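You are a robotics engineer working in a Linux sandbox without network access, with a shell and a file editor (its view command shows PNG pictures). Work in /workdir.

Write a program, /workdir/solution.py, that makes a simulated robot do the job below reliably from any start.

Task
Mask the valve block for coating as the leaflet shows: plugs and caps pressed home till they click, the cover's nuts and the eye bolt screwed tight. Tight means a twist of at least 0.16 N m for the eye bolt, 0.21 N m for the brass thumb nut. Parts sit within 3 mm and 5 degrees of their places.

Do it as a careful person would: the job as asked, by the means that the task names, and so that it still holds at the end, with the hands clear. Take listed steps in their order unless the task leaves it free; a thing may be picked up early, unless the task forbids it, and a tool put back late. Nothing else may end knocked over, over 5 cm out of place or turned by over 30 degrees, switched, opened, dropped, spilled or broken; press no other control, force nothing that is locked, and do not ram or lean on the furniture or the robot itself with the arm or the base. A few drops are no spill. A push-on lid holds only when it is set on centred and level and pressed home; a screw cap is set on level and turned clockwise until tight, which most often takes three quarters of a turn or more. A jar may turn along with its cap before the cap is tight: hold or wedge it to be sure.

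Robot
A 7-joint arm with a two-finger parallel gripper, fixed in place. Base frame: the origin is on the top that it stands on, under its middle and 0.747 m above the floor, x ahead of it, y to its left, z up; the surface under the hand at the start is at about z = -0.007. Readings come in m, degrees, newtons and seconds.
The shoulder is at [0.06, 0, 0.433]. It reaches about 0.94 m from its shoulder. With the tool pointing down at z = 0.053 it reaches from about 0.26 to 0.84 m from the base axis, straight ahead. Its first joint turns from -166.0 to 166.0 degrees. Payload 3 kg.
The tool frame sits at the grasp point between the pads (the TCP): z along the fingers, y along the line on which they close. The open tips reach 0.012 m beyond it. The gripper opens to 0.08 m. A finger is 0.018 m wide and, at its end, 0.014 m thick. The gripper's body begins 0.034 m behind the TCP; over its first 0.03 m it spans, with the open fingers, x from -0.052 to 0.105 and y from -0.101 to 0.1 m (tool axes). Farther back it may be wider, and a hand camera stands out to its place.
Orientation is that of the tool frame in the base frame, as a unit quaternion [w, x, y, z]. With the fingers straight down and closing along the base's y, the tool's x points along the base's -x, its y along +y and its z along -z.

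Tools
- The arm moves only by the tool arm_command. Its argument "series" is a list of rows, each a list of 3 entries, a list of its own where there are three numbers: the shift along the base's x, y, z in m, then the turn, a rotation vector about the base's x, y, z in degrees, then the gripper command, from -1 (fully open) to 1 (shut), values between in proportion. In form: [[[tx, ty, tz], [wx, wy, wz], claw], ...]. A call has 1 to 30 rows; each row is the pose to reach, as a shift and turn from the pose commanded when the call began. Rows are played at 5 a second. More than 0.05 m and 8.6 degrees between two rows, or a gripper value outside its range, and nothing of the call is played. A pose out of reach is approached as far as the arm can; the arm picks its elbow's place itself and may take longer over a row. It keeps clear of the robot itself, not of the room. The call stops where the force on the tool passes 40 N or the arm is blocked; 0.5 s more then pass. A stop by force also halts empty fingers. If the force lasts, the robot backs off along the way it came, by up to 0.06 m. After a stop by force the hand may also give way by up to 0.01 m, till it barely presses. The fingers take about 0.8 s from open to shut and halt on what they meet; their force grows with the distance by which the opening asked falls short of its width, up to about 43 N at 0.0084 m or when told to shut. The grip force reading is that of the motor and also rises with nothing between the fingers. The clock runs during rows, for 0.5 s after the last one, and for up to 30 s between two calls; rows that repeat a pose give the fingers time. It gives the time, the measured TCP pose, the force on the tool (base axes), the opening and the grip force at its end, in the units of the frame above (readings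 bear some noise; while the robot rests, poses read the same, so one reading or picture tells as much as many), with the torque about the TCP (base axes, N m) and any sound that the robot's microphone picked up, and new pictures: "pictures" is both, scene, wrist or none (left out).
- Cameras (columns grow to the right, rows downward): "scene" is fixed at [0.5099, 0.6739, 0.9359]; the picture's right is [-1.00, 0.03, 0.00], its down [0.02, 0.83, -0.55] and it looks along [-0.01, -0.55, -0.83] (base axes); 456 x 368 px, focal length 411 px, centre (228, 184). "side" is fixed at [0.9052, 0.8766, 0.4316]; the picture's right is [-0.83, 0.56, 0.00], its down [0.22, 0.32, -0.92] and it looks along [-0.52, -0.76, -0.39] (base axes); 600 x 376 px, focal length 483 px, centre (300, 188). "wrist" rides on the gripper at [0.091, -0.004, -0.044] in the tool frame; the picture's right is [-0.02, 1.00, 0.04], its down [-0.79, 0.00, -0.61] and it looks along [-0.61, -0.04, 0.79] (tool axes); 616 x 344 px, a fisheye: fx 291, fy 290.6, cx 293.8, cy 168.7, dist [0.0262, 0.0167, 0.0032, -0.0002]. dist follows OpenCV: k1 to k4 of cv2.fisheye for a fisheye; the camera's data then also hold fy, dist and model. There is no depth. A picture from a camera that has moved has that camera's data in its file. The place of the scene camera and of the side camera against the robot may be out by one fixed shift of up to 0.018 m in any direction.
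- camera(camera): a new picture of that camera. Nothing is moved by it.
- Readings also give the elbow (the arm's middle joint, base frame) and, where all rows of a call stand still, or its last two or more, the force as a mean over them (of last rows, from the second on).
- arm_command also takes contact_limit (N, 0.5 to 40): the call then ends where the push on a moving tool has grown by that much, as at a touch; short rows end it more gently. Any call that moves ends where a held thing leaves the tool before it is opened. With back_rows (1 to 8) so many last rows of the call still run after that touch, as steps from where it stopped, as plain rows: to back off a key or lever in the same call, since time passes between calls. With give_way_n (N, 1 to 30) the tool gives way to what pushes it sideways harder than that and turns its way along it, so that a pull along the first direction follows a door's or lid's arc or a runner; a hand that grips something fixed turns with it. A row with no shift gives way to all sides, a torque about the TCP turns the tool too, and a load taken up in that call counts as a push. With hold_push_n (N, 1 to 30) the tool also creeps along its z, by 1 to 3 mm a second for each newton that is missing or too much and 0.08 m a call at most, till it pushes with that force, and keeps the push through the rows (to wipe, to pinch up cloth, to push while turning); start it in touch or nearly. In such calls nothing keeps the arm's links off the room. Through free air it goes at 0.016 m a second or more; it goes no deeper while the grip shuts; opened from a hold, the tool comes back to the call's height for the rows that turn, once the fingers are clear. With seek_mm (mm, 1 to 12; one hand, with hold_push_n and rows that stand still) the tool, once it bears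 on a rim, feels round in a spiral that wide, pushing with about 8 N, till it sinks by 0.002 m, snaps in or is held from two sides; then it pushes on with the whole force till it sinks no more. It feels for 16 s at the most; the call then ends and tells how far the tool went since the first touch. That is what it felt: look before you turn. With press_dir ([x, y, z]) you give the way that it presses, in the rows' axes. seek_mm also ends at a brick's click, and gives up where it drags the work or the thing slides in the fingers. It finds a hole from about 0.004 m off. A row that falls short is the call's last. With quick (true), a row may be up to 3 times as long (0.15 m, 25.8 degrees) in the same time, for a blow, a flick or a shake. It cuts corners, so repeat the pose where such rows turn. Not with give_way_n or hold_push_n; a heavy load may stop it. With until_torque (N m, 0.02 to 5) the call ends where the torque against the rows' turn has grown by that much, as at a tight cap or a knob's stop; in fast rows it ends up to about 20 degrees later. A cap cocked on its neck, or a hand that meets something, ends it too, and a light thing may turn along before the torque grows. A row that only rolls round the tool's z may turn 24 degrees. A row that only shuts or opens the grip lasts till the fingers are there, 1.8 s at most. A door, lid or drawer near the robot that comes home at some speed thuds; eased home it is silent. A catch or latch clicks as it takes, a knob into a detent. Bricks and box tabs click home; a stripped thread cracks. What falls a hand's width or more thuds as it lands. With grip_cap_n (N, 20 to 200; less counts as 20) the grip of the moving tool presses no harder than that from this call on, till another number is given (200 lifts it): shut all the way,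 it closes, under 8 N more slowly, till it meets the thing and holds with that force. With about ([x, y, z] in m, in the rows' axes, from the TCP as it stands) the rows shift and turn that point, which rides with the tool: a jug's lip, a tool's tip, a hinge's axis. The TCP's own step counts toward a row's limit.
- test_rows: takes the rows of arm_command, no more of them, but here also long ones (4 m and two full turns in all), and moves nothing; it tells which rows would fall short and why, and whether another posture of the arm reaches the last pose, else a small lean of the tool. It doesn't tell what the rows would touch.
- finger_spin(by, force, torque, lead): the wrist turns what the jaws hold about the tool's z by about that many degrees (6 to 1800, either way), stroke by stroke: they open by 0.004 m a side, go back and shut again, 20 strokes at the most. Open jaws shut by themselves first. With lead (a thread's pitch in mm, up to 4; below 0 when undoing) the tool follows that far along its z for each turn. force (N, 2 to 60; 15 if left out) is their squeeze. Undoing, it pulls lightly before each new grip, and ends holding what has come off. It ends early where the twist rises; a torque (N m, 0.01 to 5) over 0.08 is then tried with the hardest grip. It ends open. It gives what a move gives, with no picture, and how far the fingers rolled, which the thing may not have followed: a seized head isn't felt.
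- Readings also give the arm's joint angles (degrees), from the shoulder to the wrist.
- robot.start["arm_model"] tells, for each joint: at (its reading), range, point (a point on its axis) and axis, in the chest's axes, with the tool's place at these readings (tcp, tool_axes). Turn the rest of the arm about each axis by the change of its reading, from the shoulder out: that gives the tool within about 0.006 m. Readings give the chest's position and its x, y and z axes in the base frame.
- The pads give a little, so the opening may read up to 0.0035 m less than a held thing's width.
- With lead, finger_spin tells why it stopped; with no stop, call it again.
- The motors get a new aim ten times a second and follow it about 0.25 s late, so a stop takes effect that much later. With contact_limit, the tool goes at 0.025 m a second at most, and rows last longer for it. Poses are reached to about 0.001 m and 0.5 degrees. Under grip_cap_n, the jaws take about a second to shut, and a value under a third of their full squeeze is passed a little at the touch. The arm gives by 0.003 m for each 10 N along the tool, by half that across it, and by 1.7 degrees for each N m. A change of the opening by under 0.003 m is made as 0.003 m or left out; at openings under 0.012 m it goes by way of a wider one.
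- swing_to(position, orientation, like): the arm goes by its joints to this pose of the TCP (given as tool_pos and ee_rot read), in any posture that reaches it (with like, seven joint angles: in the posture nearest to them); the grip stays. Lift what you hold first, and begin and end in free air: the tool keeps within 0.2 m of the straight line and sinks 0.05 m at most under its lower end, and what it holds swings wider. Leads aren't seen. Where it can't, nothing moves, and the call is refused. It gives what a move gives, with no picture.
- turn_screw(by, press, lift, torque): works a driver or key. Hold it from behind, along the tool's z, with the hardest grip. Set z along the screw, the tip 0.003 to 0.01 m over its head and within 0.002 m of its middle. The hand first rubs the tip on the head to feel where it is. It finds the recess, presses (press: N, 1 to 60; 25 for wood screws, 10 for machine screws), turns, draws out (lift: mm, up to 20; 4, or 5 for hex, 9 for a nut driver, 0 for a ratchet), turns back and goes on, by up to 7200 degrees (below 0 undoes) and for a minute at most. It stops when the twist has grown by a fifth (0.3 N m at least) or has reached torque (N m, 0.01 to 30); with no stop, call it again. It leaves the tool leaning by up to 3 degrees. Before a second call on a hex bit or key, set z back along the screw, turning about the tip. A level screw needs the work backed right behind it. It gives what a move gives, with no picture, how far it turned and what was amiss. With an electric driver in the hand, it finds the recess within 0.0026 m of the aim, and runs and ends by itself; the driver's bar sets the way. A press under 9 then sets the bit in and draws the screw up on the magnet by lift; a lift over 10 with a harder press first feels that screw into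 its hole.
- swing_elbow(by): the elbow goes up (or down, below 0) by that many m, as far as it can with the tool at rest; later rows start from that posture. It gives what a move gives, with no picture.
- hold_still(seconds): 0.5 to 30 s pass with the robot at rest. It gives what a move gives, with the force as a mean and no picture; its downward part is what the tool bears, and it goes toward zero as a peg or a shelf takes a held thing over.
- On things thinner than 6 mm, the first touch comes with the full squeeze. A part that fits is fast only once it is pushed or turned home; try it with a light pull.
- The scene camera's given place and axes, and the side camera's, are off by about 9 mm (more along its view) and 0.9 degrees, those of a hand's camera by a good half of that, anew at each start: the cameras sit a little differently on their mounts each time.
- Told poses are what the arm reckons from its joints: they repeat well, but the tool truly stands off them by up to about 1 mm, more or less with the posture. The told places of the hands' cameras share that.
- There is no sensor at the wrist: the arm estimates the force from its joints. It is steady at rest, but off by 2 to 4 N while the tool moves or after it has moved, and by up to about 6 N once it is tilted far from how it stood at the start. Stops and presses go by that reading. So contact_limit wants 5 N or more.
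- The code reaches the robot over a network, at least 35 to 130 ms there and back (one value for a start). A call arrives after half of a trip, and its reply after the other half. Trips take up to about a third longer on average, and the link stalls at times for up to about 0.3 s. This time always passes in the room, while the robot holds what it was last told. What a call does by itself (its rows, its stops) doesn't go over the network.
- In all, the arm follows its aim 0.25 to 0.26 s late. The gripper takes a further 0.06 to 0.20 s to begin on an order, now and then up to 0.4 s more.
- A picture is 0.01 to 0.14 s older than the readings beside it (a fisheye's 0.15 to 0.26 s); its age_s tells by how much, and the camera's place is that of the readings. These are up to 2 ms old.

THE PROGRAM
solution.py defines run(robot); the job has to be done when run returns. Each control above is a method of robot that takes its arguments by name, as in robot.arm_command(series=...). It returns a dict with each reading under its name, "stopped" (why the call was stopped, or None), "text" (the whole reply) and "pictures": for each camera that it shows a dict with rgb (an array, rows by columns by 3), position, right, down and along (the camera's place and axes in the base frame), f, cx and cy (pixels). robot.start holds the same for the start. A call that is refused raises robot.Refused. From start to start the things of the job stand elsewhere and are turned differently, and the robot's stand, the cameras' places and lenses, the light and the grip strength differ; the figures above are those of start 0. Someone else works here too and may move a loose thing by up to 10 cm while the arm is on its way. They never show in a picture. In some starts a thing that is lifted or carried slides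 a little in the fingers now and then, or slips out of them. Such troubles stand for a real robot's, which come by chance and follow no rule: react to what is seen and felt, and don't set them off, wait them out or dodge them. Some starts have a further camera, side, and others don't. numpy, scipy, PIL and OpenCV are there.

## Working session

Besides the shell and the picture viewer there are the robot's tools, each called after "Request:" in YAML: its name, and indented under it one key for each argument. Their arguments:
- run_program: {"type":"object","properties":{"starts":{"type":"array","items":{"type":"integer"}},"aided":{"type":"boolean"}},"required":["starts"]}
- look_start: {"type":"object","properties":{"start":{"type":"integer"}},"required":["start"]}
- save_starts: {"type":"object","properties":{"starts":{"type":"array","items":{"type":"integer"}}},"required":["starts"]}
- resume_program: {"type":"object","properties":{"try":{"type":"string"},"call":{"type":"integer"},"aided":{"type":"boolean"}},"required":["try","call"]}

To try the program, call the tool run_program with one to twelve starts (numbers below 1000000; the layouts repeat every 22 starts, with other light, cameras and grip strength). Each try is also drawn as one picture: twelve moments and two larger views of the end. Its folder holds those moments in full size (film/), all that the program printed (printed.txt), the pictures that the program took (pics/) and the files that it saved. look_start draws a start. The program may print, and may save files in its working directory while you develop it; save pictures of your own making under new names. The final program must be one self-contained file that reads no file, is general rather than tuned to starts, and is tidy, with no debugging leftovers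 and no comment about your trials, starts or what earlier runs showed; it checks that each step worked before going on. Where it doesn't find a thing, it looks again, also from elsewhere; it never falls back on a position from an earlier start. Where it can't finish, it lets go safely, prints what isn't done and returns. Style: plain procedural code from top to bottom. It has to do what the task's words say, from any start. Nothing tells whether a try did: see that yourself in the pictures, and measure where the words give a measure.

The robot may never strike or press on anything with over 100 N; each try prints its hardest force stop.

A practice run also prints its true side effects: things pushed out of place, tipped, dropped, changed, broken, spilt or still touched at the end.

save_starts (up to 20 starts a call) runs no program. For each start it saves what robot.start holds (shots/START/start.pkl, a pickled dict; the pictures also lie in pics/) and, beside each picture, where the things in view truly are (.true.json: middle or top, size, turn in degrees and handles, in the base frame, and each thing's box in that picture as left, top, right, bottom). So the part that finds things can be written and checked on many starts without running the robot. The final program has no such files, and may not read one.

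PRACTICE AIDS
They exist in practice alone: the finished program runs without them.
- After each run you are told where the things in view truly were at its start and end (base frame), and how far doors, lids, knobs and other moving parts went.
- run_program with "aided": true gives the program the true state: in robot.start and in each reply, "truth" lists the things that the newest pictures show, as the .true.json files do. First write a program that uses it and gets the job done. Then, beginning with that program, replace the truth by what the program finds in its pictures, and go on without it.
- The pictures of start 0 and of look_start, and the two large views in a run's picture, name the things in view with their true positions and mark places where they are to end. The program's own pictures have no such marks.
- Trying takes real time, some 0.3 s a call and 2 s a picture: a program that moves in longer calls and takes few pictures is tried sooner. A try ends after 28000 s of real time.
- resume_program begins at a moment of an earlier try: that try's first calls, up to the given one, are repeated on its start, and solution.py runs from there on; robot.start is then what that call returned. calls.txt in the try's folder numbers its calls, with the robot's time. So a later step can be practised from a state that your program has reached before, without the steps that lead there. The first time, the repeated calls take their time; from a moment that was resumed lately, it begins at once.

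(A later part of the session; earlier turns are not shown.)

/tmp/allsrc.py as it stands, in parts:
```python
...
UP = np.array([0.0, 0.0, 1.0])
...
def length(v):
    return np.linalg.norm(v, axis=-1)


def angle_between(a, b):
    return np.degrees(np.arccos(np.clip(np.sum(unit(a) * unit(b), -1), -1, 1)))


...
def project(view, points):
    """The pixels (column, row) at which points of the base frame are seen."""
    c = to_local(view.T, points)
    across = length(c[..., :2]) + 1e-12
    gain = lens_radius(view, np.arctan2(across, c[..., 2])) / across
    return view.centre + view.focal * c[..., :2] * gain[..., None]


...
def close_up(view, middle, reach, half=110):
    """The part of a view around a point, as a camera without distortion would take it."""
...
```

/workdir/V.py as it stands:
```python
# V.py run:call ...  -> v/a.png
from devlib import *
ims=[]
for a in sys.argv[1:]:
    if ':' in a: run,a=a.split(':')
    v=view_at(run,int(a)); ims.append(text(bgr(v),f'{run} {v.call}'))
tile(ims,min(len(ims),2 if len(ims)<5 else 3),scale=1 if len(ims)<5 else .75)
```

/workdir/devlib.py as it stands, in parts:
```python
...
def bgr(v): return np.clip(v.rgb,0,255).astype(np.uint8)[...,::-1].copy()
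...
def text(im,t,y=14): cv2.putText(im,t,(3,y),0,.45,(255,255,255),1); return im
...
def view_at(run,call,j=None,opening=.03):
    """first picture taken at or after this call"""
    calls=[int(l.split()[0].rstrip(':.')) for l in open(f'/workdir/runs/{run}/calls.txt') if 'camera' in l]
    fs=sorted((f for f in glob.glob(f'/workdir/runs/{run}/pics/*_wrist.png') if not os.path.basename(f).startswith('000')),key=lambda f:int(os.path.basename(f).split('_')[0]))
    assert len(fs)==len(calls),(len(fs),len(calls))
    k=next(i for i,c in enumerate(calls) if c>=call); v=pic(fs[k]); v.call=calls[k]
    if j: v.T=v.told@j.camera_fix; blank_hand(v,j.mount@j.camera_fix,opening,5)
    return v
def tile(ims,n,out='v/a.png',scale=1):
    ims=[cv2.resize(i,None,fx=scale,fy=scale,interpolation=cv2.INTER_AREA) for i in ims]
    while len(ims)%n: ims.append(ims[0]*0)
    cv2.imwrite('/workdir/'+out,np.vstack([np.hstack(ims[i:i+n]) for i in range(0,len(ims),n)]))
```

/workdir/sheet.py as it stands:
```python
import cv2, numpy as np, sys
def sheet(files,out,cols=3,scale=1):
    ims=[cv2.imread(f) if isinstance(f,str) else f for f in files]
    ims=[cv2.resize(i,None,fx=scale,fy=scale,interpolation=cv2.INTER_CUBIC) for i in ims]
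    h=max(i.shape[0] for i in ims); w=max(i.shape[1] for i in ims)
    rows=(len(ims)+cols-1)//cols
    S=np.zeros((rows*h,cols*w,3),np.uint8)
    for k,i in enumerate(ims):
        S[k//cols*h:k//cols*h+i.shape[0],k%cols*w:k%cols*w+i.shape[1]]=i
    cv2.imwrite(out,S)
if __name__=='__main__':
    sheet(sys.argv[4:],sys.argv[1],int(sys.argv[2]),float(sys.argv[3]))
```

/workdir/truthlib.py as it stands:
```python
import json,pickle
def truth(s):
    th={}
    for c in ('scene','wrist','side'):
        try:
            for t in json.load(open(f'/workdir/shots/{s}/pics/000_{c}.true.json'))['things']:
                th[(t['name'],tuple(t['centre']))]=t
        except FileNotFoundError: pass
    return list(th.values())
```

Request:
run_program:
  starts: [202,203,204,205,206,207,208,209,210,211,212,213]

```text
start 202: the program ran to its end; ended at 1978 s after 1232 calls; force stops 4, the hardest at 61 N; side effects: none; picture: runs/057_start202/film.png
truly, at the start (base frame, m): flange cover middle [0.151, 0.466, 0.002], turned -60.0 degrees; red masking plug middle [0.652, -0.117, 0.008], turned -24.0 degrees; red masking plug middle [0.494, -0.146, 0.008], turned 116.0 degrees; blue masking plug middle [0.36, -0.079, 0.005], turned -43.0 degrees; blue masking plug middle [0.703, 0.034, 0.005], turned 93.0 degrees; blue masking plug middle [0.578, -0.072, 0.005], turned -93.0 degrees; green masking plug middle [0.596, 0.122, 0.003], turned 16.0 degrees; green masking plug middle [0.23, 0.144, 0.003], turned -128.0 degrees; yellow stud cap middle [0.232, 0.068, 0.003], turned 152.0 degrees; yellow stud cap middle [0.715, -0.127, 0.003], turned 2.0 degrees; yellow stud cap middle [0.291, 0.051, 0.003], turned -61.0 degrees; yellow stud cap middle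 [0.155, 0.222, 0.003], turned 37.0 degrees; brass thumb nut middle [0.071, 0.324, 0.004], turned 79.0 degrees; brass thumb nut middle [0.594, -0.13, 0.004], turned -92.0 degrees; eye bolt middle [0.385, -0.003, 0.003], turned -163.0 degrees; leaflet middle [0.543, 0.358, 0.122], turned -31.0 degrees
truly, at the end (base frame, m): flange cover middle [0.276, 0.306, 0.045], turned -52.0 degrees; red masking plug middle [0.404, 0.145, 0.039], turned -43.0 degrees; red masking plug middle [0.363, 0.196, 0.039], turned -3.0 degrees; blue masking plug middle [0.343, 0.221, 0.039], turned 11.0 degrees; blue masking plug middle [0.393, 0.219, 0.039], turned -130.0 degrees; blue masking plug middle [0.354, 0.147, 0.039], turned 51.0 degrees; green masking plug middle [0.384, 0.171, 0.039], turned 19.0 degrees; green masking plug middle [0.334, 0.172, 0.039], turned -56.0 degrees; yellow stud cap middle [0.374, 0.246, 0.046], turned -63.0 degrees; yellow stud cap middle [0.373, 0.12, 0.046], turned -120.0 degrees; yellow stud cap middle [0.312, 0.196, 0.046], turned -35.0 degrees; yellow stud cap middle [0.435, 0.17, 0.046], turned -142.0 degrees; brass thumb nut middle [0.249, 0.284, 0.059], turned 15.0 degrees; brass thumb nut middle [0.303, 0.327, 0.059], turned -42.0 degrees; eye bolt middle [0.32, 0.256, 0.047], turned -130.0 degrees; valve block middle [0.335, 0.231, 0.029], turned -51.0 degrees
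Trying again, since a swing ended short: the held thing left the tool; the commanded pose is now the measured one.
Trying again, since the blue is not seen to stand in its place.
Trying again, since a swing ended short: the held thing left the tool; the commanded pose is now the measured one.

start 203: the program ran to its end; ended at 1611 s after 1012 calls; force stops 2, the hardest at 40 N; side effects: none; picture: runs/057_start203/film.png
truly, at the start (base frame, m): flange cover middle [0.13, 0.399, 0.001], turned -35.0 degrees; red masking plug middle [0.41, -0.144, 0.007], turned 58.0 degrees; red masking plug middle [0.333, -0.098, 0.007], turned 123.0 degrees; blue masking plug middle [0.371, -0.222, 0.003], turned 153.0 degrees; blue masking plug middle [0.648, -0.11, 0.003], turned 111.0 degrees; blue masking plug middle [0.56, -0.089, 0.003], turned -23.0 degrees; green masking plug middle [0.7, -0.266, 0.002], turned -148.0 degrees; green masking plug middle [0.261, -0.016, 0.002], turned -132.0 degrees; yellow stud cap middle [0.369, -0.078, 0.002], turned 110.0 degrees; yellow stud cap middle [0.27, 0.053, 0.002], turned 135.0 degrees; yellow stud cap middle [0.255, 0.114, 0.002], turned 27.0 degrees; yellow stud cap middle [0.483, -0.201, 0.002], turned -66.0 degrees; brass thumb nut middle [0.353, 0.299, 0.003], turned 42.0 degrees; brass thumb nut middle [0.359, -0.348, 0.003], turned -94.0 degrees; eye bolt middle [0.678, -0.326, 0.002], turned 173.0 degrees; plug holder middle [0.573, -0.262, 0.039], turned -86.0 degrees
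truly, at the end (base frame, m): flange cover middle [0.13, 0.399, 0.001], turned -35.0 degrees; red masking plug middle [0.502, -0.033, 0.037], turned -8.0 degrees; red masking plug middle [0.454, 0.009, 0.037], turned -59.0 degrees; blue masking plug middle [0.429, 0.03, 0.037], turned 89.0 degrees; blue masking plug middle [0.478, 0.037, 0.037], turned -45.0 degrees; blue masking plug middle [0.453, -0.041, 0.037], turned 22.0 degrees; green masking plug middle [0.429, -0.02, 0.037], turned -31.0 degrees; green masking plug middle [0.478, -0.012, 0.037], turned 163.0 degrees; yellow stud cap middle [0.456, 0.06, 0.045], turned -172.0 degrees; yellow stud cap middle [0.404, 0.0, 0.046], turned -91.0 degrees; yellow stud cap middle [0.343, 0.103, 0.04], turned 134.0 degrees; yellow stud cap middle [0.528, -0.003, 0.045], turned -146.0 degrees; brass thumb nut middle [0.353, 0.299, 0.003], turned 42.0 degrees; brass thumb nut middle [0.359, -0.348, 0.003], turned -94.0 degrees; eye bolt middle [0.678, -0.326, 0.002], turned 173.0 degrees; valve block middle [0.42, 0.039, 0.028], turned -41.0 degrees
Trying again, since the red no longer lies as it did.
Trying again, since the hand could not rise: stopped in row 4: the held thing left the tool; the commanded pose is now the measured one.
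Trying again, since a move ended short: the hand is held back.
Trying again, since a swing ended short: the held thing left the tool; the commanded pose is now the measured one.
Stopped, since no cap is to be found that can be fitted. Not fitted: cap, cover, nut, nut, eye bolt.

start 204: the program ran to its end; ended at 1742 s after 1086 calls; force stops 0; side effects: none; picture: runs/057_start204/film.png
truly, at the start (base frame, m): flange cover middle [0.25, 0.398, 0.004], turned 4.0 degrees; red masking plug middle [0.63, -0.409, 0.01], turned -100.0 degrees; red masking plug middle [0.841, -0.267, 0.01], turned -37.0 degrees; blue masking plug middle [0.455, -0.256, 0.007], turned 173.0 degrees; blue masking plug middle [0.684, -0.296, 0.007], turned 132.0 degrees; blue masking plug middle [0.591, -0.336, 0.007], turned -123.0 degrees; green masking plug middle [0.751, -0.122, 0.005], turned -30.0 degrees; green masking plug middle [0.599, -0.248, 0.005], turned 107.0 degrees; yellow stud cap middle [0.714, -0.394, 0.005], turned 57.0 degrees; yellow stud cap middle [0.413, -0.133, 0.005], turned 8.0 degrees; yellow stud cap middle [0.407, -0.079, 0.005], turned 83.0 degrees; yellow stud cap middle [0.47, -0.179, 0.005], turned -90.0 degrees; brass thumb nut middle [0.347, -0.042, 0.006], turned -80.0 degrees; brass thumb nut middle [0.868, -0.181, 0.006], turned -81.0 degrees; eye bolt middle [0.755, -0.354, 0.005], turned -93.0 degrees; valve block middle [0.499, 0.004, 0.031], turned -41.0 degrees
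truly, at the end (base frame, m): flange cover middle [0.425, 0.065, 0.046], turned -40.0 degrees; red masking plug middle [0.531, -0.025, 0.04], turned -39.0 degrees; red masking plug middle [0.58, -0.066, 0.04], turned 35.0 degrees; blue masking plug middle [0.507, -0.004, 0.04], turned 83.0 degrees; blue masking plug middle [0.556, 0.004, 0.04], turned -17.0 degrees; blue masking plug middle [0.531, -0.074, 0.04], turned -43.0 degrees; green masking plug middle [0.556, -0.046, 0.04], turned -17.0 degrees; green masking plug middle [0.507, -0.054, 0.04], turned -36.0 degrees; yellow stud cap middle [0.555, -0.096, 0.049], turned -24.0 degrees; yellow stud cap middle [0.482, -0.034, 0.049], turned 110.0 degrees; yellow stud cap middle [0.533, 0.026, 0.048], turned -116.0 degrees; yellow stud cap middle [0.606, -0.036, 0.048], turned 34.0 degrees; brass thumb nut middle [0.404, 0.039, 0.061], turned -157.0 degrees; brass thumb nut middle [0.447, 0.091, 0.061], turned 83.0 degrees; eye bolt middle [0.478, 0.025, 0.049], turned 107.0 degrees; valve block middle [0.497, 0.004, 0.031], turned -40.0 degrees
Trying again, since the hand could not rise: stopped in row 4: the held thing left the tool; the commanded pose is now the measured one.

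start 205: the program ran to its end; ended at 1767 s after 1082 calls; force stops 0; side effects: none; picture: runs/057_start205/film.png
truly, at the start (base frame, m): flange cover middle [0.14, 0.353, 0.003], turned -157.0 degrees; red masking plug middle [0.696, 0.142, 0.009], turned -110.0 degrees; red masking plug middle [0.809, 0.262, 0.009], turned -145.0 degrees; blue masking plug middle [0.555, 0.342, 0.006], turned 120.0 degrees; blue masking plug middle [0.756, 0.315, 0.006], turned -108.0 degrees; blue masking plug middle [0.579, 0.22, 0.006], turned -76.0 degrees; green masking plug middle [0.749, 0.373, 0.004], turned 82.0 degrees; green masking plug middle [0.468, 0.242, 0.004], turned -17.0 degrees; yellow stud cap middle [0.311, 0.231, 0.005], turned -89.0 degrees; yellow stud cap middle [0.358, 0.098, 0.005], turned -91.0 degrees; yellow stud cap middle [0.655, 0.437, 0.005], turned 45.0 degrees; yellow stud cap middle [0.383, 0.248, 0.005], turned -59.0 degrees; brass thumb nut middle [0.433, 0.176, 0.006], turned 82.0 degrees; brass thumb nut middle [0.189, 0.179, 0.006], turned -71.0 degrees; eye bolt middle [0.618, 0.156, 0.005], turned -178.0 degrees; valve block middle [0.378, 0.382, 0.03], turned -14.0 degrees
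truly, at the end (base frame, m): flange cover middle [0.285, 0.403, 0.045], turned 166.0 degrees; red masking plug middle [0.42, 0.371, 0.04], turned 58.0 degrees; red masking plug middle [0.482, 0.356, 0.04], turned -32.0 degrees; blue masking plug middle [0.389, 0.378, 0.04], turned -91.0 degrees; blue masking plug middle [0.429, 0.407, 0.04], turned -16.0 degrees; blue masking plug middle [0.442, 0.327, 0.04], turned -40.0 degrees; green masking plug middle [0.451, 0.363, 0.04], turned -16.0 degrees; green masking plug middle [0.411, 0.334, 0.04], turned -10.0 degrees; yellow stud cap middle [0.38, 0.34, 0.047], turned -107.0 degrees; yellow stud cap middle [0.491, 0.394, 0.047], turned -42.0 degrees; yellow stud cap middle [0.473, 0.318, 0.047], turned -153.0 degrees; yellow stud cap middle [0.398, 0.417, 0.047], turned 150.0 degrees; brass thumb nut middle [0.277, 0.37, 0.06], turned 7.0 degrees; brass thumb nut middle [0.293, 0.436, 0.06], turned 151.0 degrees; eye bolt middle [0.35, 0.392, 0.048], turned 120.0 degrees; valve block middle [0.376, 0.381, 0.03], turned -13.0 degrees
Trying again, since a swing ended short: the held thing left the tool; the commanded pose is now the measured one.
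Trying again, since a swing ended short: the held thing left the tool; the commanded pose is now the measured one.

start 206: the program ran to its end; ended at 1670 s after 1001 calls; force stops 0; side effects: none; picture: runs/057_start206/film.png
truly, at the start (base frame, m): flange cover middle [0.03, 0.369, -0.002], turned -22.0 degrees; red masking plug middle [0.644, 0.083, 0.004], turned -4.0 degrees; red masking plug middle [0.58, -0.013, 0.004], turned 91.0 degrees; blue masking plug middle [0.735, 0.094, 0.0], turned -77.0 degrees; blue masking plug middle [0.795, 0.098, 0.0], turned -79.0 degrees; blue masking plug middle [0.776, 0.195, 0.0], turned 136.0 degrees; green masking plug middle [0.49, 0.082, -0.001], turned -58.0 degrees; green masking plug middle [0.356, 0.374, -0.001], turned -34.0 degrees; yellow stud cap middle [0.267, 0.133, -0.001], turned -128.0 degrees; yellow stud cap middle [0.421, 0.043, -0.001], turned 69.0 degrees; yellow stud cap middle [0.159, 0.201, -0.001], turned 153.0 degrees; yellow stud cap middle [0.263, 0.022, -0.001], turned 165.0 degrees; brass thumb nut middle [0.389, 0.015, 0.0], turned 143.0 degrees; brass thumb nut middle [0.421, 0.157, 0.0], turned -178.0 degrees; eye bolt middle [0.778, 0.039, -0.001], turned -64.0 degrees; valve block middle [0.387, 0.264, 0.024], turned -15.0 degrees
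truly, at the end (base frame, m): flange cover middle [0.295, 0.285, 0.039], turned -14.0 degrees; red masking plug middle [0.49, 0.236, 0.034], turned 90.0 degrees; red masking plug middle [0.428, 0.252, 0.034], turned -17.0 degrees; blue masking plug middle [0.398, 0.259, 0.034], turned -94.0 degrees; blue masking plug middle [0.437, 0.288, 0.034], turned 6.0 degrees; blue masking plug middle [0.45, 0.208, 0.034], turned 65.0 degrees; green masking plug middle [0.419, 0.216, 0.034], turned -3.0 degrees; green masking plug middle [0.459, 0.244, 0.034], turned 71.0 degrees; yellow stud cap middle [0.407, 0.297, 0.041], turned -106.0 degrees; yellow stud cap middle [0.388, 0.222, 0.041], turned -37.0 degrees; yellow stud cap middle [0.48, 0.198, 0.042], turned 41.0 degrees; yellow stud cap middle [0.499, 0.274, 0.041], turned 21.0 degrees; brass thumb nut middle [0.304, 0.318, 0.054], turned 110.0 degrees; brass thumb nut middle [0.287, 0.253, 0.054], turned 15.0 degrees; eye bolt middle [0.359, 0.273, 0.042], turned 51.0 degrees; valve block middle [0.385, 0.263, 0.024], turned -14.0 degrees

start 207: the program ran to its end; ended at 1830 s after 1089 calls; force stops 0; side effects: none; picture: runs/057_start207/film.png
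truly, at the start (base frame, m): flange cover middle [0.031, 0.327, 0.003], turned -58.0 degrees; red masking plug middle [0.351, 0.025, 0.009], turned 173.0 degrees; red masking plug middle [0.829, 0.062, 0.009], turned -55.0 degrees; blue masking plug middle [0.731, -0.007, 0.006], turned -92.0 degrees; blue masking plug middle [0.643, 0.242, 0.006], turned -43.0 degrees; blue masking plug middle [0.54, 0.022, 0.006], turned 58.0 degrees; green masking plug middle [0.641, -0.022, 0.004], turned -152.0 degrees; green masking plug middle [0.478, 0.091, 0.004], turned 141.0 degrees; yellow stud cap middle [0.27, 0.087, 0.004], turned -136.0 degrees; yellow stud cap middle [0.199, 0.199, 0.004], turned 88.0 degrees; yellow stud cap middle [0.553, -0.082, 0.004], turned -48.0 degrees; yellow stud cap middle [0.198, 0.299, 0.004], turned 22.0 degrees; brass thumb nut middle [0.85, 0.218, 0.005], turned -16.0 degrees; brass thumb nut middle [0.788, 0.027, 0.005], turned 41.0 degrees; eye bolt middle [0.609, 0.103, 0.004], turned -143.0 degrees; plug holder middle [0.677, 0.11, 0.007], turned -73.0 degrees
truly, at the end (base frame, m): flange cover middle [0.274, 0.25, 0.045], turned -2.0 degrees; red masking plug middle [0.477, 0.241, 0.039], turned -17.0 degrees; red masking plug middle [0.413, 0.244, 0.039], turned 6.0 degrees; blue masking plug middle [0.444, 0.205, 0.039], turned -26.0 degrees; blue masking plug middle [0.381, 0.245, 0.039], turned 84.0 degrees; blue masking plug middle [0.415, 0.281, 0.039], turned -82.0 degrees; green masking plug middle [0.445, 0.242, 0.039], turned -20.0 degrees; green masking plug middle [0.412, 0.206, 0.039], turned -22.0 degrees; yellow stud cap middle [0.383, 0.284, 0.047], turned 59.0 degrees; yellow stud cap middle [0.476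, 0.201, 0.047], turned 2.0 degrees; yellow stud cap middle [0.479, 0.28, 0.047], turned -32.0 degrees; yellow stud cap middle [0.38, 0.205, 0.047], turned -67.0 degrees; brass thumb nut middle [0.276, 0.283, 0.06], turned 113.0 degrees; brass thumb nut middle [0.273, 0.216, 0.06], turned 62.0 degrees; eye bolt middle [0.34, 0.251, 0.048], turned 172.0 degrees; valve block middle [0.368, 0.246, 0.03], turned -2.0 degrees
Trying again, since the cap no longer lies as it did.

start 208: the program ran to its end; ended at 2075 s after 1210 calls; force stops 0; side effects: none; picture: runs/057_start208/film.png
truly, at the start (base frame, m): flange cover middle [0.269, 0.604, 0.0], turned 22.0 degrees; red masking plug middle [0.32, -0.104, 0.006], turned 14.0 degrees; red masking plug middle [0.171, 0.131, 0.006], turned 147.0 degrees; blue masking plug middle [0.42, -0.032, 0.003], turned 96.0 degrees; blue masking plug middle [0.232, 0.314, 0.003], turned 73.0 degrees; blue masking plug middle [0.236, -0.104, 0.003], turned 29.0 degrees; green masking plug middle [0.188, 0.329, 0.001], turned -129.0 degrees; green masking plug middle [0.223, -0.032, 0.001], turned 27.0 degrees; yellow stud cap middle [0.252, 0.171, 0.001], turned -164.0 degrees; yellow stud cap middle [0.249, 0.414, 0.001], turned 166.0 degrees; yellow stud cap middle [0.484, 0.54, 0.001], turned 175.0 degrees; yellow stud cap middle [0.176, 0.198, 0.001], turned 82.0 degrees; brass thumb nut middle [0.561, 0.591, 0.002], turned -155.0 degrees; brass thumb nut middle [0.163, -0.036, 0.002], turned -92.0 degrees; eye bolt middle [0.448, 0.057, 0.001], turned 166.0 degrees; leaflet middle [0.674, 0.287, 0.117], turned -108.0 degrees
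truly, at the end (base frame, m): flange cover middle [0.434, 0.44, 0.042], turned 77.0 degrees; red masking plug middle [0.386, 0.243, 0.036], turned -30.0 degrees; red masking plug middle [0.401, 0.305, 0.036], turned 132.0 degrees; blue masking plug middle [0.437, 0.297, 0.036], turned -26.0 degrees; blue masking plug middle [0.408, 0.336, 0.036], turned 20.0 degrees; blue masking plug middle [0.357, 0.283, 0.036], turned 118.0 degrees; green masking plug middle [0.394, 0.274, 0.036], turned -107.0 degrees; green masking plug middle [0.364, 0.314, 0.036], turned 118.0 degrees; yellow stud cap middle [0.37, 0.346, 0.044], turned 29.0 degrees; yellow stud cap middle [0.447, 0.327, 0.044], turned 166.0 degrees; yellow stud cap middle [0.348, 0.252, 0.044], turned -159.0 degrees; yellow stud cap middle [0.424, 0.234, 0.044], turned 48.0 degrees; brass thumb nut middle [0.4, 0.448, 0.057], turned -130.0 degrees; brass thumb nut middle [0.466, 0.433, 0.057], turned 12.0 degrees; eye bolt middle [0.422, 0.376, 0.044], turned 155.0 degrees; valve block middle [0.411, 0.349, 0.027], turned -103.0 degrees
Trying again, since a move ended short: stopped in row 9: the force on the tool changed by as much as was asked; the commanded pose now lies on the row's line, as far along as the tool got.
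Trying again, since a move ended short: the hand is held back.
Trying again, since a move ended short: stopped in row 9: the force on the tool changed by as much as was asked; the commanded pose now lies on the row's line, as far along as the tool got.
Trying again, since a move ended short: stopped in row 9: the force on the tool changed by as much as was asked; the commanded pose now lies on the row's line, as far along as the tool got.

start 209: the program ran to its end; ended at 1922 s after 1182 calls; force stops 0; side effects: none; picture: runs/057_start209/film.png
truly, at the start (base frame, m): flange cover middle [-0.006, 0.559, 0.002], turned -80.0 degrees; red masking plug middle [0.495, 0.121, 0.008], turned -167.0 degrees; red masking plug middle [0.407, 0.068, 0.008], turned -111.0 degrees; blue masking plug middle [0.808, 0.205, 0.005], turned 39.0 degrees; blue masking plug middle [0.604, 0.21, 0.005], turned 26.0 degrees; blue masking plug middle [0.848, 0.018, 0.005], turned -44.0 degrees; green masking plug middle [0.66, 0.222, 0.003], turned 77.0 degrees; green masking plug middle [0.595, -0.011, 0.003], turned -34.0 degrees; yellow stud cap middle [0.847, 0.178, 0.004], turned 147.0 degrees; yellow stud cap middle [0.359, 0.117, 0.004], turned 0.0 degrees; yellow stud cap middle [0.414, 0.322, 0.004], turned -17.0 degrees; yellow stud cap middle [0.731, 0.338, 0.004], turned 9.0 degrees; brass thumb nut middle [0.596, 0.057, 0.005], turned 127.0 degrees; brass thumb nut middle [0.206, 0.279, 0.005], turned 19.0 degrees; eye bolt middle [0.74, -0.042, 0.004], turned 122.0 degrees; plug holder middle [0.695, 0.151, 0.007], turned -12.0 degrees
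truly, at the end (base frame, m): flange cover middle [0.338, 0.25, 0.044], turned -12.0 degrees; red masking plug middle [0.534, 0.209, 0.038], turned 35.0 degrees; red masking plug middle [0.472, 0.222, 0.038], turned 53.0 degrees; blue masking plug middle [0.495, 0.18, 0.038], turned -113.0 degrees; blue masking plug middle [0.442, 0.229, 0.038], turned 82.0 degrees; blue masking plug middle [0.48, 0.259, 0.038], turned -127.0 degrees; green masking plug middle [0.503, 0.216, 0.038], turned 106.0 degrees; green masking plug middle [0.465, 0.186, 0.038], turned -1.0 degrees; yellow stud cap middle [0.526, 0.171, 0.046], turned 148.0 degrees; yellow stud cap middle [0.45, 0.267, 0.046], turned -85.0 degrees; yellow stud cap middle [0.434, 0.191, 0.046], turned -128.0 degrees; yellow stud cap middle [0.542, 0.247, 0.046], turned -50.0 degrees; brass thumb nut middle [0.331, 0.218, 0.058], turned 41.0 degrees; brass thumb nut middle [0.345, 0.284, 0.058], turned -86.0 degrees; eye bolt middle [0.403, 0.241, 0.046], turned 138.0 degrees; valve block middle [0.429, 0.232, 0.029], turned -12.0 degrees
Trying again, since the blue is not seen to stand in its place.
Trying again, since the blue does not go into its place.
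Trying again, since the cap is not to be seen between the fingers.

start 210: the program ran to its end; ended at 1762 s after 1065 calls; force stops 1, the hardest at 40 N; side effects: none; picture: runs/057_start210/film.png
truly, at the start (base frame, m): flange cover middle [0.847, 0.283, 0.004], turned -26.0 degrees; red masking plug middle [0.512, 0.27, 0.01], turned 68.0 degrees; red masking plug middle [0.268, 0.106, 0.01], turned 165.0 degrees; blue masking plug middle [0.596, 0.351, 0.006], turned 16.0 degrees; blue masking plug middle [0.417, 0.351, 0.006], turned -179.0 degrees; blue masking plug middle [0.51, 0.372, 0.006], turned 171.0 degrees; green masking plug middle [0.206, 0.142, 0.005], turned 59.0 degrees; green masking plug middle [0.215, 0.327, 0.005], turned -175.0 degrees; yellow stud cap middle [0.606, 0.249, 0.005], turned 139.0 degrees; yellow stud cap middle [0.132, 0.314, 0.005], turned -166.0 degrees; yellow stud cap middle [0.857, 0.062, 0.005], turned -3.0 degrees; yellow stud cap middle [0.31, 0.348, 0.005], turned 41.0 degrees; brass thumb nut middle [0.394, 0.443, 0.006], turned -142.0 degrees; brass thumb nut middle [0.218, 0.507, 0.006], turned -119.0 degrees; eye bolt middle [0.341, 0.145, 0.005], turned -128.0 degrees; plug holder middle [0.237, 0.241, 0.008], turned -164.0 degrees
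truly, at the end (base frame, m): flange cover middle [0.631, 0.085, 0.046], turned 153.0 degrees; red masking plug middle [0.506, 0.147, 0.041], turned 17.0 degrees; red masking plug middle [0.449, 0.176, 0.041], turned -13.0 degrees; blue masking plug middle [0.489, 0.114, 0.041], turned 52.0 degrees; blue masking plug middle [0.494, 0.195, 0.041], turned 16.0 degrees; blue masking plug middle [0.535, 0.133, 0.041], turned 44.0 degrees; green masking plug middle [0.477, 0.162, 0.041], turned 134.0 degrees; green masking plug middle [0.523, 0.181, 0.041], turned 17.0 degrees; yellow stud cap middle [0.517, 0.097, 0.048], turned -142.0 degrees; yellow stud cap middle [0.467, 0.211, 0.048], turned -89.0 degrees; yellow stud cap middle [0.552, 0.168, 0.048], turned -169.0 degrees; yellow stud cap middle [0.431, 0.141, 0.048], turned -167.0 degrees; brass thumb nut middle [0.646, 0.115, 0.061], turned 45.0 degrees; brass thumb nut middle [0.615, 0.054, 0.061], turned 33.0 degrees; eye bolt middle [0.57, 0.111, 0.049], turned -77.0 degrees; valve block middle [0.546, 0.127, 0.031], turned 153.0 degrees
Trying again, since the cover no longer lies as it did.
Trying again, since the eye bolt no longer lies as it did.

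start 211: the program ran to its end; ended at 1758 s after 1096 calls; force stops 1, the hardest at 50 N; side effects: none; picture: runs/057_start211/film.png
truly, at the start (base frame, m): flange cover middle [0.62, 0.447, 0.004], turned -50.0 degrees; red masking plug middle [0.068, 0.486, 0.01], turned 170.0 degrees; red masking plug middle [0.225, 0.498, 0.01], turned -166.0 degrees; blue masking plug middle [-0.01, 0.429, 0.006], turned 87.0 degrees; blue masking plug middle [-0.01, 0.255, 0.006], turned -111.0 degrees; blue masking plug middle [0.343, 0.466, 0.006], turned -164.0 degrees; green masking plug middle [0.12, 0.415, 0.005], turned -58.0 degrees; green masking plug middle [0.085, 0.385, 0.005], turned 171.0 degrees; yellow stud cap middle [0.749, 0.35, 0.005], turned 114.0 degrees; yellow stud cap middle [0.679, 0.267, 0.005], turned 35.0 degrees; yellow stud cap middle [0.273, 0.384, 0.005], turned -94.0 degrees; yellow stud cap middle [0.461, 0.405, 0.005], turned -149.0 degrees; brass thumb nut middle [0.041, 0.384, 0.006], turned -144.0 degrees; brass thumb nut middle [0.288, 0.434, 0.006], turned -60.0 degrees; eye bolt middle [0.189, 0.189, 0.005], turned 119.0 degrees; plug holder middle [0.124, 0.297, 0.008], turned -141.0 degrees
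truly, at the end (base frame, m): flange cover middle [0.514, 0.257, 0.046], turned 0.0 degrees; red masking plug middle [0.309, 0.258, 0.04], turned 68.0 degrees; red masking plug middle [0.373, 0.257, 0.04], turned 62.0 degrees; blue masking plug middle [0.341, 0.295, 0.04], turned 41.0 degrees; blue masking plug middle [0.373, 0.22, 0.04], turned 78.0 degrees; blue masking plug middle [0.406, 0.257, 0.04], turned 71.0 degrees; green masking plug middle [0.341, 0.257, 0.04], turned -174.0 degrees; green masking plug middle [0.374, 0.295, 0.04], turned 41.0 degrees; yellow stud cap middle [0.309, 0.297, 0.048], turned 49.0 degrees; yellow stud cap middle [0.309, 0.218, 0.049], turned 67.0 degrees; yellow stud cap middle [0.406, 0.297, 0.048], turned -19.0 degrees; yellow stud cap middle [0.406, 0.218, 0.048], turned 169.0 degrees; brass thumb nut middle [0.514, 0.291, 0.061], turned 103.0 degrees; brass thumb nut middle [0.513, 0.223, 0.061], turned -155.0 degrees; eye bolt middle [0.447, 0.253, 0.049], turned -23.0 degrees; valve block middle [0.419, 0.257, 0.031], turned 180.0 degrees
Trying again, since the cap does not go onto its stud.

start 212: the program ran to its end; ended at 1697 s after 1036 calls; force stops 0; side effects: none; picture: runs/057_start212/film.png
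truly, at the start (base frame, m): flange cover middle [0.343, -0.11, 0.006], turned 65.0 degrees; red masking plug middle [0.814, -0.065, 0.012], turned 58.0 degrees; red masking plug middle [0.766, -0.044, 0.012], turned 96.0 degrees; blue masking plug middle [0.354, 0.142, 0.008], turned -20.0 degrees; blue masking plug middle [0.805, 0.216, 0.008], turned 112.0 degrees; blue masking plug middle [0.889, 0.109, 0.008], turned 119.0 degrees; green masking plug middle [0.62, 0.086, 0.007], turned -42.0 degrees; green masking plug middle [0.481, 0.112, 0.007], turned -50.0 degrees; yellow stud cap middle [0.3, 0.175, 0.007], turned 171.0 degrees; yellow stud cap middle [0.429, 0.127, 0.007], turned 165.0 degrees; yellow stud cap middle [0.523, 0.012, 0.007], turned 127.0 degrees; yellow stud cap middle [0.884, 0.047, 0.007], turned -5.0 degrees; brass thumb nut middle [0.572, 0.013, 0.008], turned 161.0 degrees; brass thumb nut middle [0.387, 0.383, 0.008], turned -91.0 degrees; eye bolt middle [0.721, 0.257, 0.007], turned -99.0 degrees; leaflet middle [0.496, 0.488, 0.131], turned -15.0 degrees
truly, at the end (base frame, m): flange cover middle [0.392, 0.244, 0.052], turned 167.0 degrees; red masking plug middle [0.612, 0.196, 0.046], turned -7.0 degrees; red masking plug middle [0.542, 0.211, 0.046], turned 63.0 degrees; blue masking plug middle [0.508, 0.218, 0.046], turned 88.0 degrees; blue masking plug middle [0.568, 0.163, 0.046], turned -107.0 degrees; blue masking plug middle [0.551, 0.251, 0.046], turned 14.0 degrees; green masking plug middle [0.577, 0.203, 0.046], turned 77.0 degrees; green masking plug middle [0.534, 0.17, 0.046], turned -83.0 degrees; yellow stud cap middle [0.621, 0.238, 0.054], turned -133.0 degrees; yellow stud cap middle [0.517, 0.261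, 0.054], turned -134.0 degrees; yellow stud cap middle [0.499, 0.176, 0.054], turned -159.0 degrees; yellow stud cap middle [0.602, 0.153, 0.054], turned -170.0 degrees; brass thumb nut middle [0.384, 0.207, 0.068], turned 112.0 degrees; brass thumb nut middle [0.4, 0.28, 0.068], turned 163.0 degrees; eye bolt middle [0.464, 0.232, 0.055], turned 174.0 degrees; valve block middle [0.494, 0.221, 0.036], turned -12.0 degrees

start 213: the program ran to its end; ended at 1582 s after 1003 calls; force stops 0; side effects: none; picture: runs/057_start213/film.png
truly, at the start (base frame, m): flange cover middle [0.282, -0.144, -0.003], turned 56.0 degrees; red masking plug middle [0.587, -0.293, 0.004], turned 20.0 degrees; red masking plug middle [0.771, -0.294, 0.004], turned 158.0 degrees; blue masking plug middle [0.517, -0.206, 0.0], turned 156.0 degrees; blue masking plug middle [0.663, -0.079, 0.0], turned -4.0 degrees; blue masking plug middle [0.522, -0.335, 0.0], turned -120.0 degrees; green masking plug middle [0.38, -0.229, -0.001], turned -80.0 degrees; green masking plug middle [0.589, -0.376, -0.001], turned -69.0 degrees; yellow stud cap middle [0.717, -0.37, -0.001], turned -163.0 degrees; yellow stud cap middle [0.741, -0.057, -0.001], turned -19.0 degrees; yellow stud cap middle [0.418, -0.173, -0.001], turned 170.0 degrees; yellow stud cap middle [0.83, -0.09, -0.001], turned 15.0 degrees; brass thumb nut middle [0.3, 0.105, 0.0], turned -138.0 degrees; brass thumb nut middle [0.249, 0.142, 0.0], turned 93.0 degrees; eye bolt middle [0.657, -0.383, -0.001], turned 108.0 degrees; leaflet middle [0.505, 0.212, 0.134], turned -34.0 degrees
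truly, at the end (base frame, m): flange cover middle [0.282, -0.144, -0.003], turned 56.0 degrees; red masking plug middle [0.573, -0.107, 0.036], turned -3.0 degrees; red masking plug middle [0.508, -0.091, 0.036], turned 1.0 degrees; blue masking plug middle [0.517, -0.053, 0.036], turned -40.0 degrees; blue masking plug middle [0.531, -0.138, 0.036], turned -92.0 degrees; blue masking plug middle [0.475, -0.083, 0.036], turned -108.0 degrees; green masking plug middle [0.541, -0.099, 0.036], turned -5.0 degrees; green masking plug middle [0.499, -0.13, 0.036], turned -106.0 degrees; yellow stud cap middle [0.505, -0.287, 0.004], turned -87.0 degrees; yellow stud cap middle [0.509, -0.265, -0.001], turned 179.0 degrees; yellow stud cap middle [0.485, -0.043, 0.044], turned -43.0 degrees; yellow stud cap middle [0.466, -0.124, 0.044], turned -47.0 degrees; brass thumb nut middle [0.392, 0.068, 0.0], turned -139.0 degrees; brass thumb nut middle [0.249, 0.142, 0.0], turned 93.0 degrees; eye bolt middle [0.657, -0.383, -0.001], turned 108.0 degrees; valve block middle [0.462, -0.08, 0.026], turned -14.0 degrees
Trying again, since the cap is not seen to stand in its place.
Trying again, since a move ended short: stopped in row 8: the force on the tool changed by as much as was asked; the commanded pose now lies on the row's line, as far along as the tool got.
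Trying again, since a move ended short: stopped in row 9: the force on the tool changed by as much as was asked; the commanded pose now lies on the row's line, as far along as the tool got.
Trying again, since a move ended short: stopped in row 9: the force on the tool changed by as much as was asked; the commanded pose now lies on the row's line, as far along as the tool got.
Trying again, since a move ended short: stopped in row 9: the force on the tool changed by as much as was asked; the commanded pose now lies on the row's line, as far along as the tool got.
Trying again, since no cap is to be made out where one was seen.
Stopped, since no cap is to be found that can be fitted. Not fitted: cap, cap, cover, nut, nut, eye bolt.
```

Request:
save_starts:
  starts: [203,213,208]

```text
shots/203: start.pkl, pics/000_scene.true.json, pics/000_wrist.true.json, pics/000_side.true.json
shots/213: start.pkl, pics/000_scene.true.json, pics/000_wrist.true.json, pics/000_side.true.json
shots/208: start.pkl, pics/000_scene.true.json, pics/000_wrist.true.json, pics/000_side.true.json
```

```bash
cd /workdir; cat > W.py <<'EOF'
# W.py run x y z from to [reach] : close-ups of a place in all pictures that show it
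from devlib import *
run=sys.argv[1]; a=np.array([float(x) for x in sys.argv[2:5]]); lo,hi=map(int,sys.argv[5:7]); reach=float((sys.argv[7:]+[.07])[0])
calls=[int(l.split()[0]) for l in open(f'runs/{run}/calls.txt') if 'camera' in l]
ims=[]
for c in calls:
    if not lo<=c<=hi: continue
    v=view_at(run,c); p=project(v,a)
    if 30<p[0]<590 and 5<p[1]<330 and angle_between(v.T[:3,2],a-v.T[:3,3])<60 and angle_between(v.T[:3,3]-a,UP)<70:
        k=close_up(v,a,reach,80); im=np.uint8(np.clip(bgr(k)*1.3,0,255))
        ims.append(text(im,f'{c} d{length(v.T[:3,3]-a):.2f}'))
print(len(ims)); tile(ims[:40],8)
EOF
python3 W.py 057_start203 .343 .103 .04 680 960
```

```text
34
```

View /workdir/v/a.png

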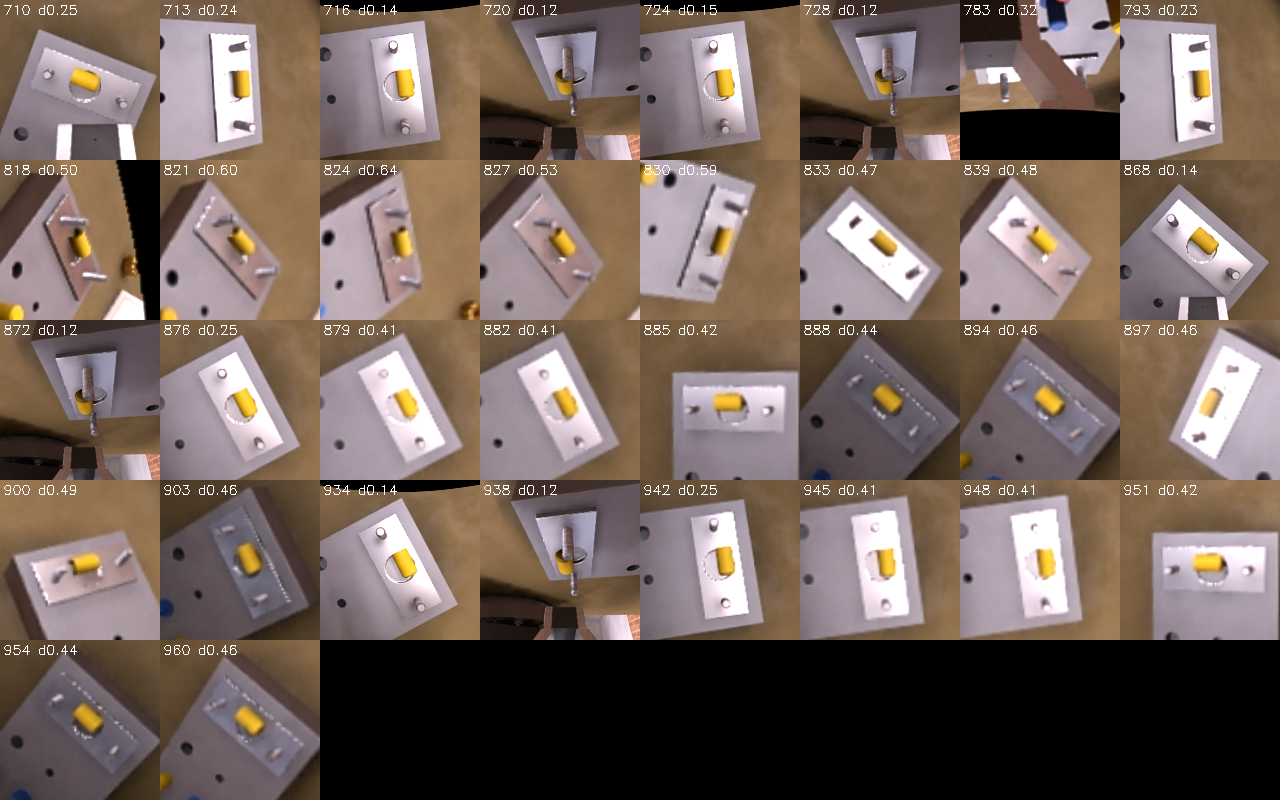

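```bash
cd /workdir && python3 W.py 057_start213 .507 -.276 .002 400 1000 .06
```

```text
62
```

View /workdir/v/a.png

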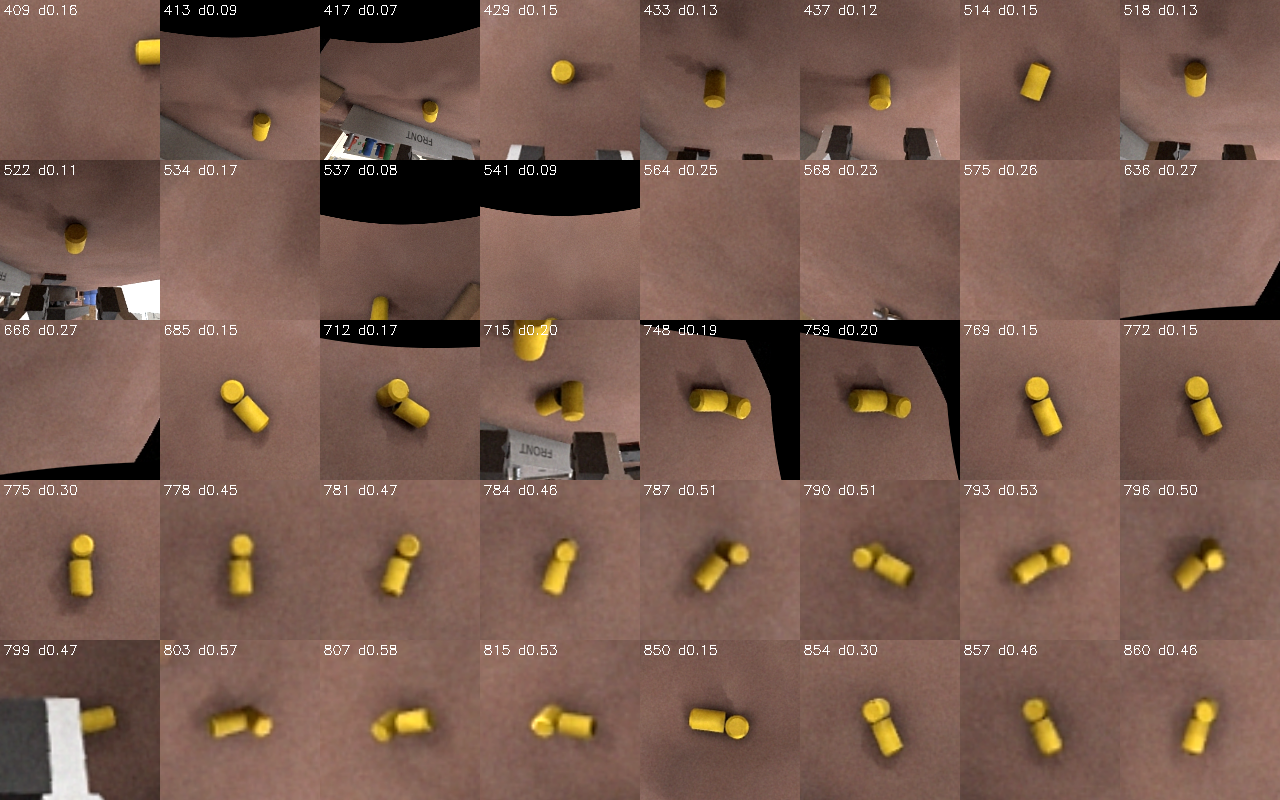

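```bash
cd /workdir && awk '$1>=540 && $1<=690 {printf "%s:%s ", $1, substr($4,1,2)}' runs/057_start213/calls.txt; echo; python3 V.py $(awk '$1>=590 && $1<=686 && /camera/ {printf "057_start213:%s ", $1}' runs/057_start213/calls.txt); python3 -c "
import cv2; a=cv2.imread('v/a.png'); print(a.shape)"
```

```text
540:ho 541:ca 542:ar 543:ar 544:ar 545:ar 546:ar 547:ar 548:ar 549:ar 550:ar 551:ar 552:ar 553:ar 554:ar 555:ar 556:ar 557:ar 558:ar 559:ar 560:ar 561:sw 562:sw 563:ho 564:ca 565:ar 566:ar 567:ho 568:ca 569:ar 570:ar 571:ar 572:sw 573:ar 574:ho 575:ca 576:ar 577:sw 578:ho 579:ca 580:sw 581:ho 582:ca 583:sw 584:ho 585:ca 586:sw 587:ho 588:ca 589:sw 590:sw 591:ho 592:ca 593:sw 594:sw 595:ho 596:ca 597:sw 598:ho 599:ca 600:ar 601:sw 602:ho 603:ca 604:ar 605:ar 606:sw 607:ho 608:ca 609:sw 610:ho 611:ca 612:sw 613:sw 614:sw 615:ho 616:ca 617:sw 618:sw 619:ho 620:ca 621:sw 622:sw 623:ho 624:ca 625:ar 626:sw 627:ho 628:ca 629:ar 630:ar 631:sw 632:ho 633:ca 634:sw 635:ho 636:ca 637:sw 638:ho 639:ca 640:ar 641:sw 642:ho 643:ca 644:ar 645:ar 646:sw 647:ho 648:ca 649:sw 650:ho 651:ca 652:sw 653:ho 654:ca 655:ar 656:sw 657:ho 658:ca 659:ar 660:ar 661:sw 662:ho 663:ca 664:sw 665:ho 666:ca 667:sw 668:ho 669:ca 670:ar 671:sw 672:ho 673:ca 674:ar 675:ar 676:ar 677:sw 678:sw 679:sw 680:ar 681:ar 682:ar 683:sw 684:ho 685:ca 686:ar 687:sw 688:ho 689:ca 690:sw 
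(2064, 1386, 3)
```

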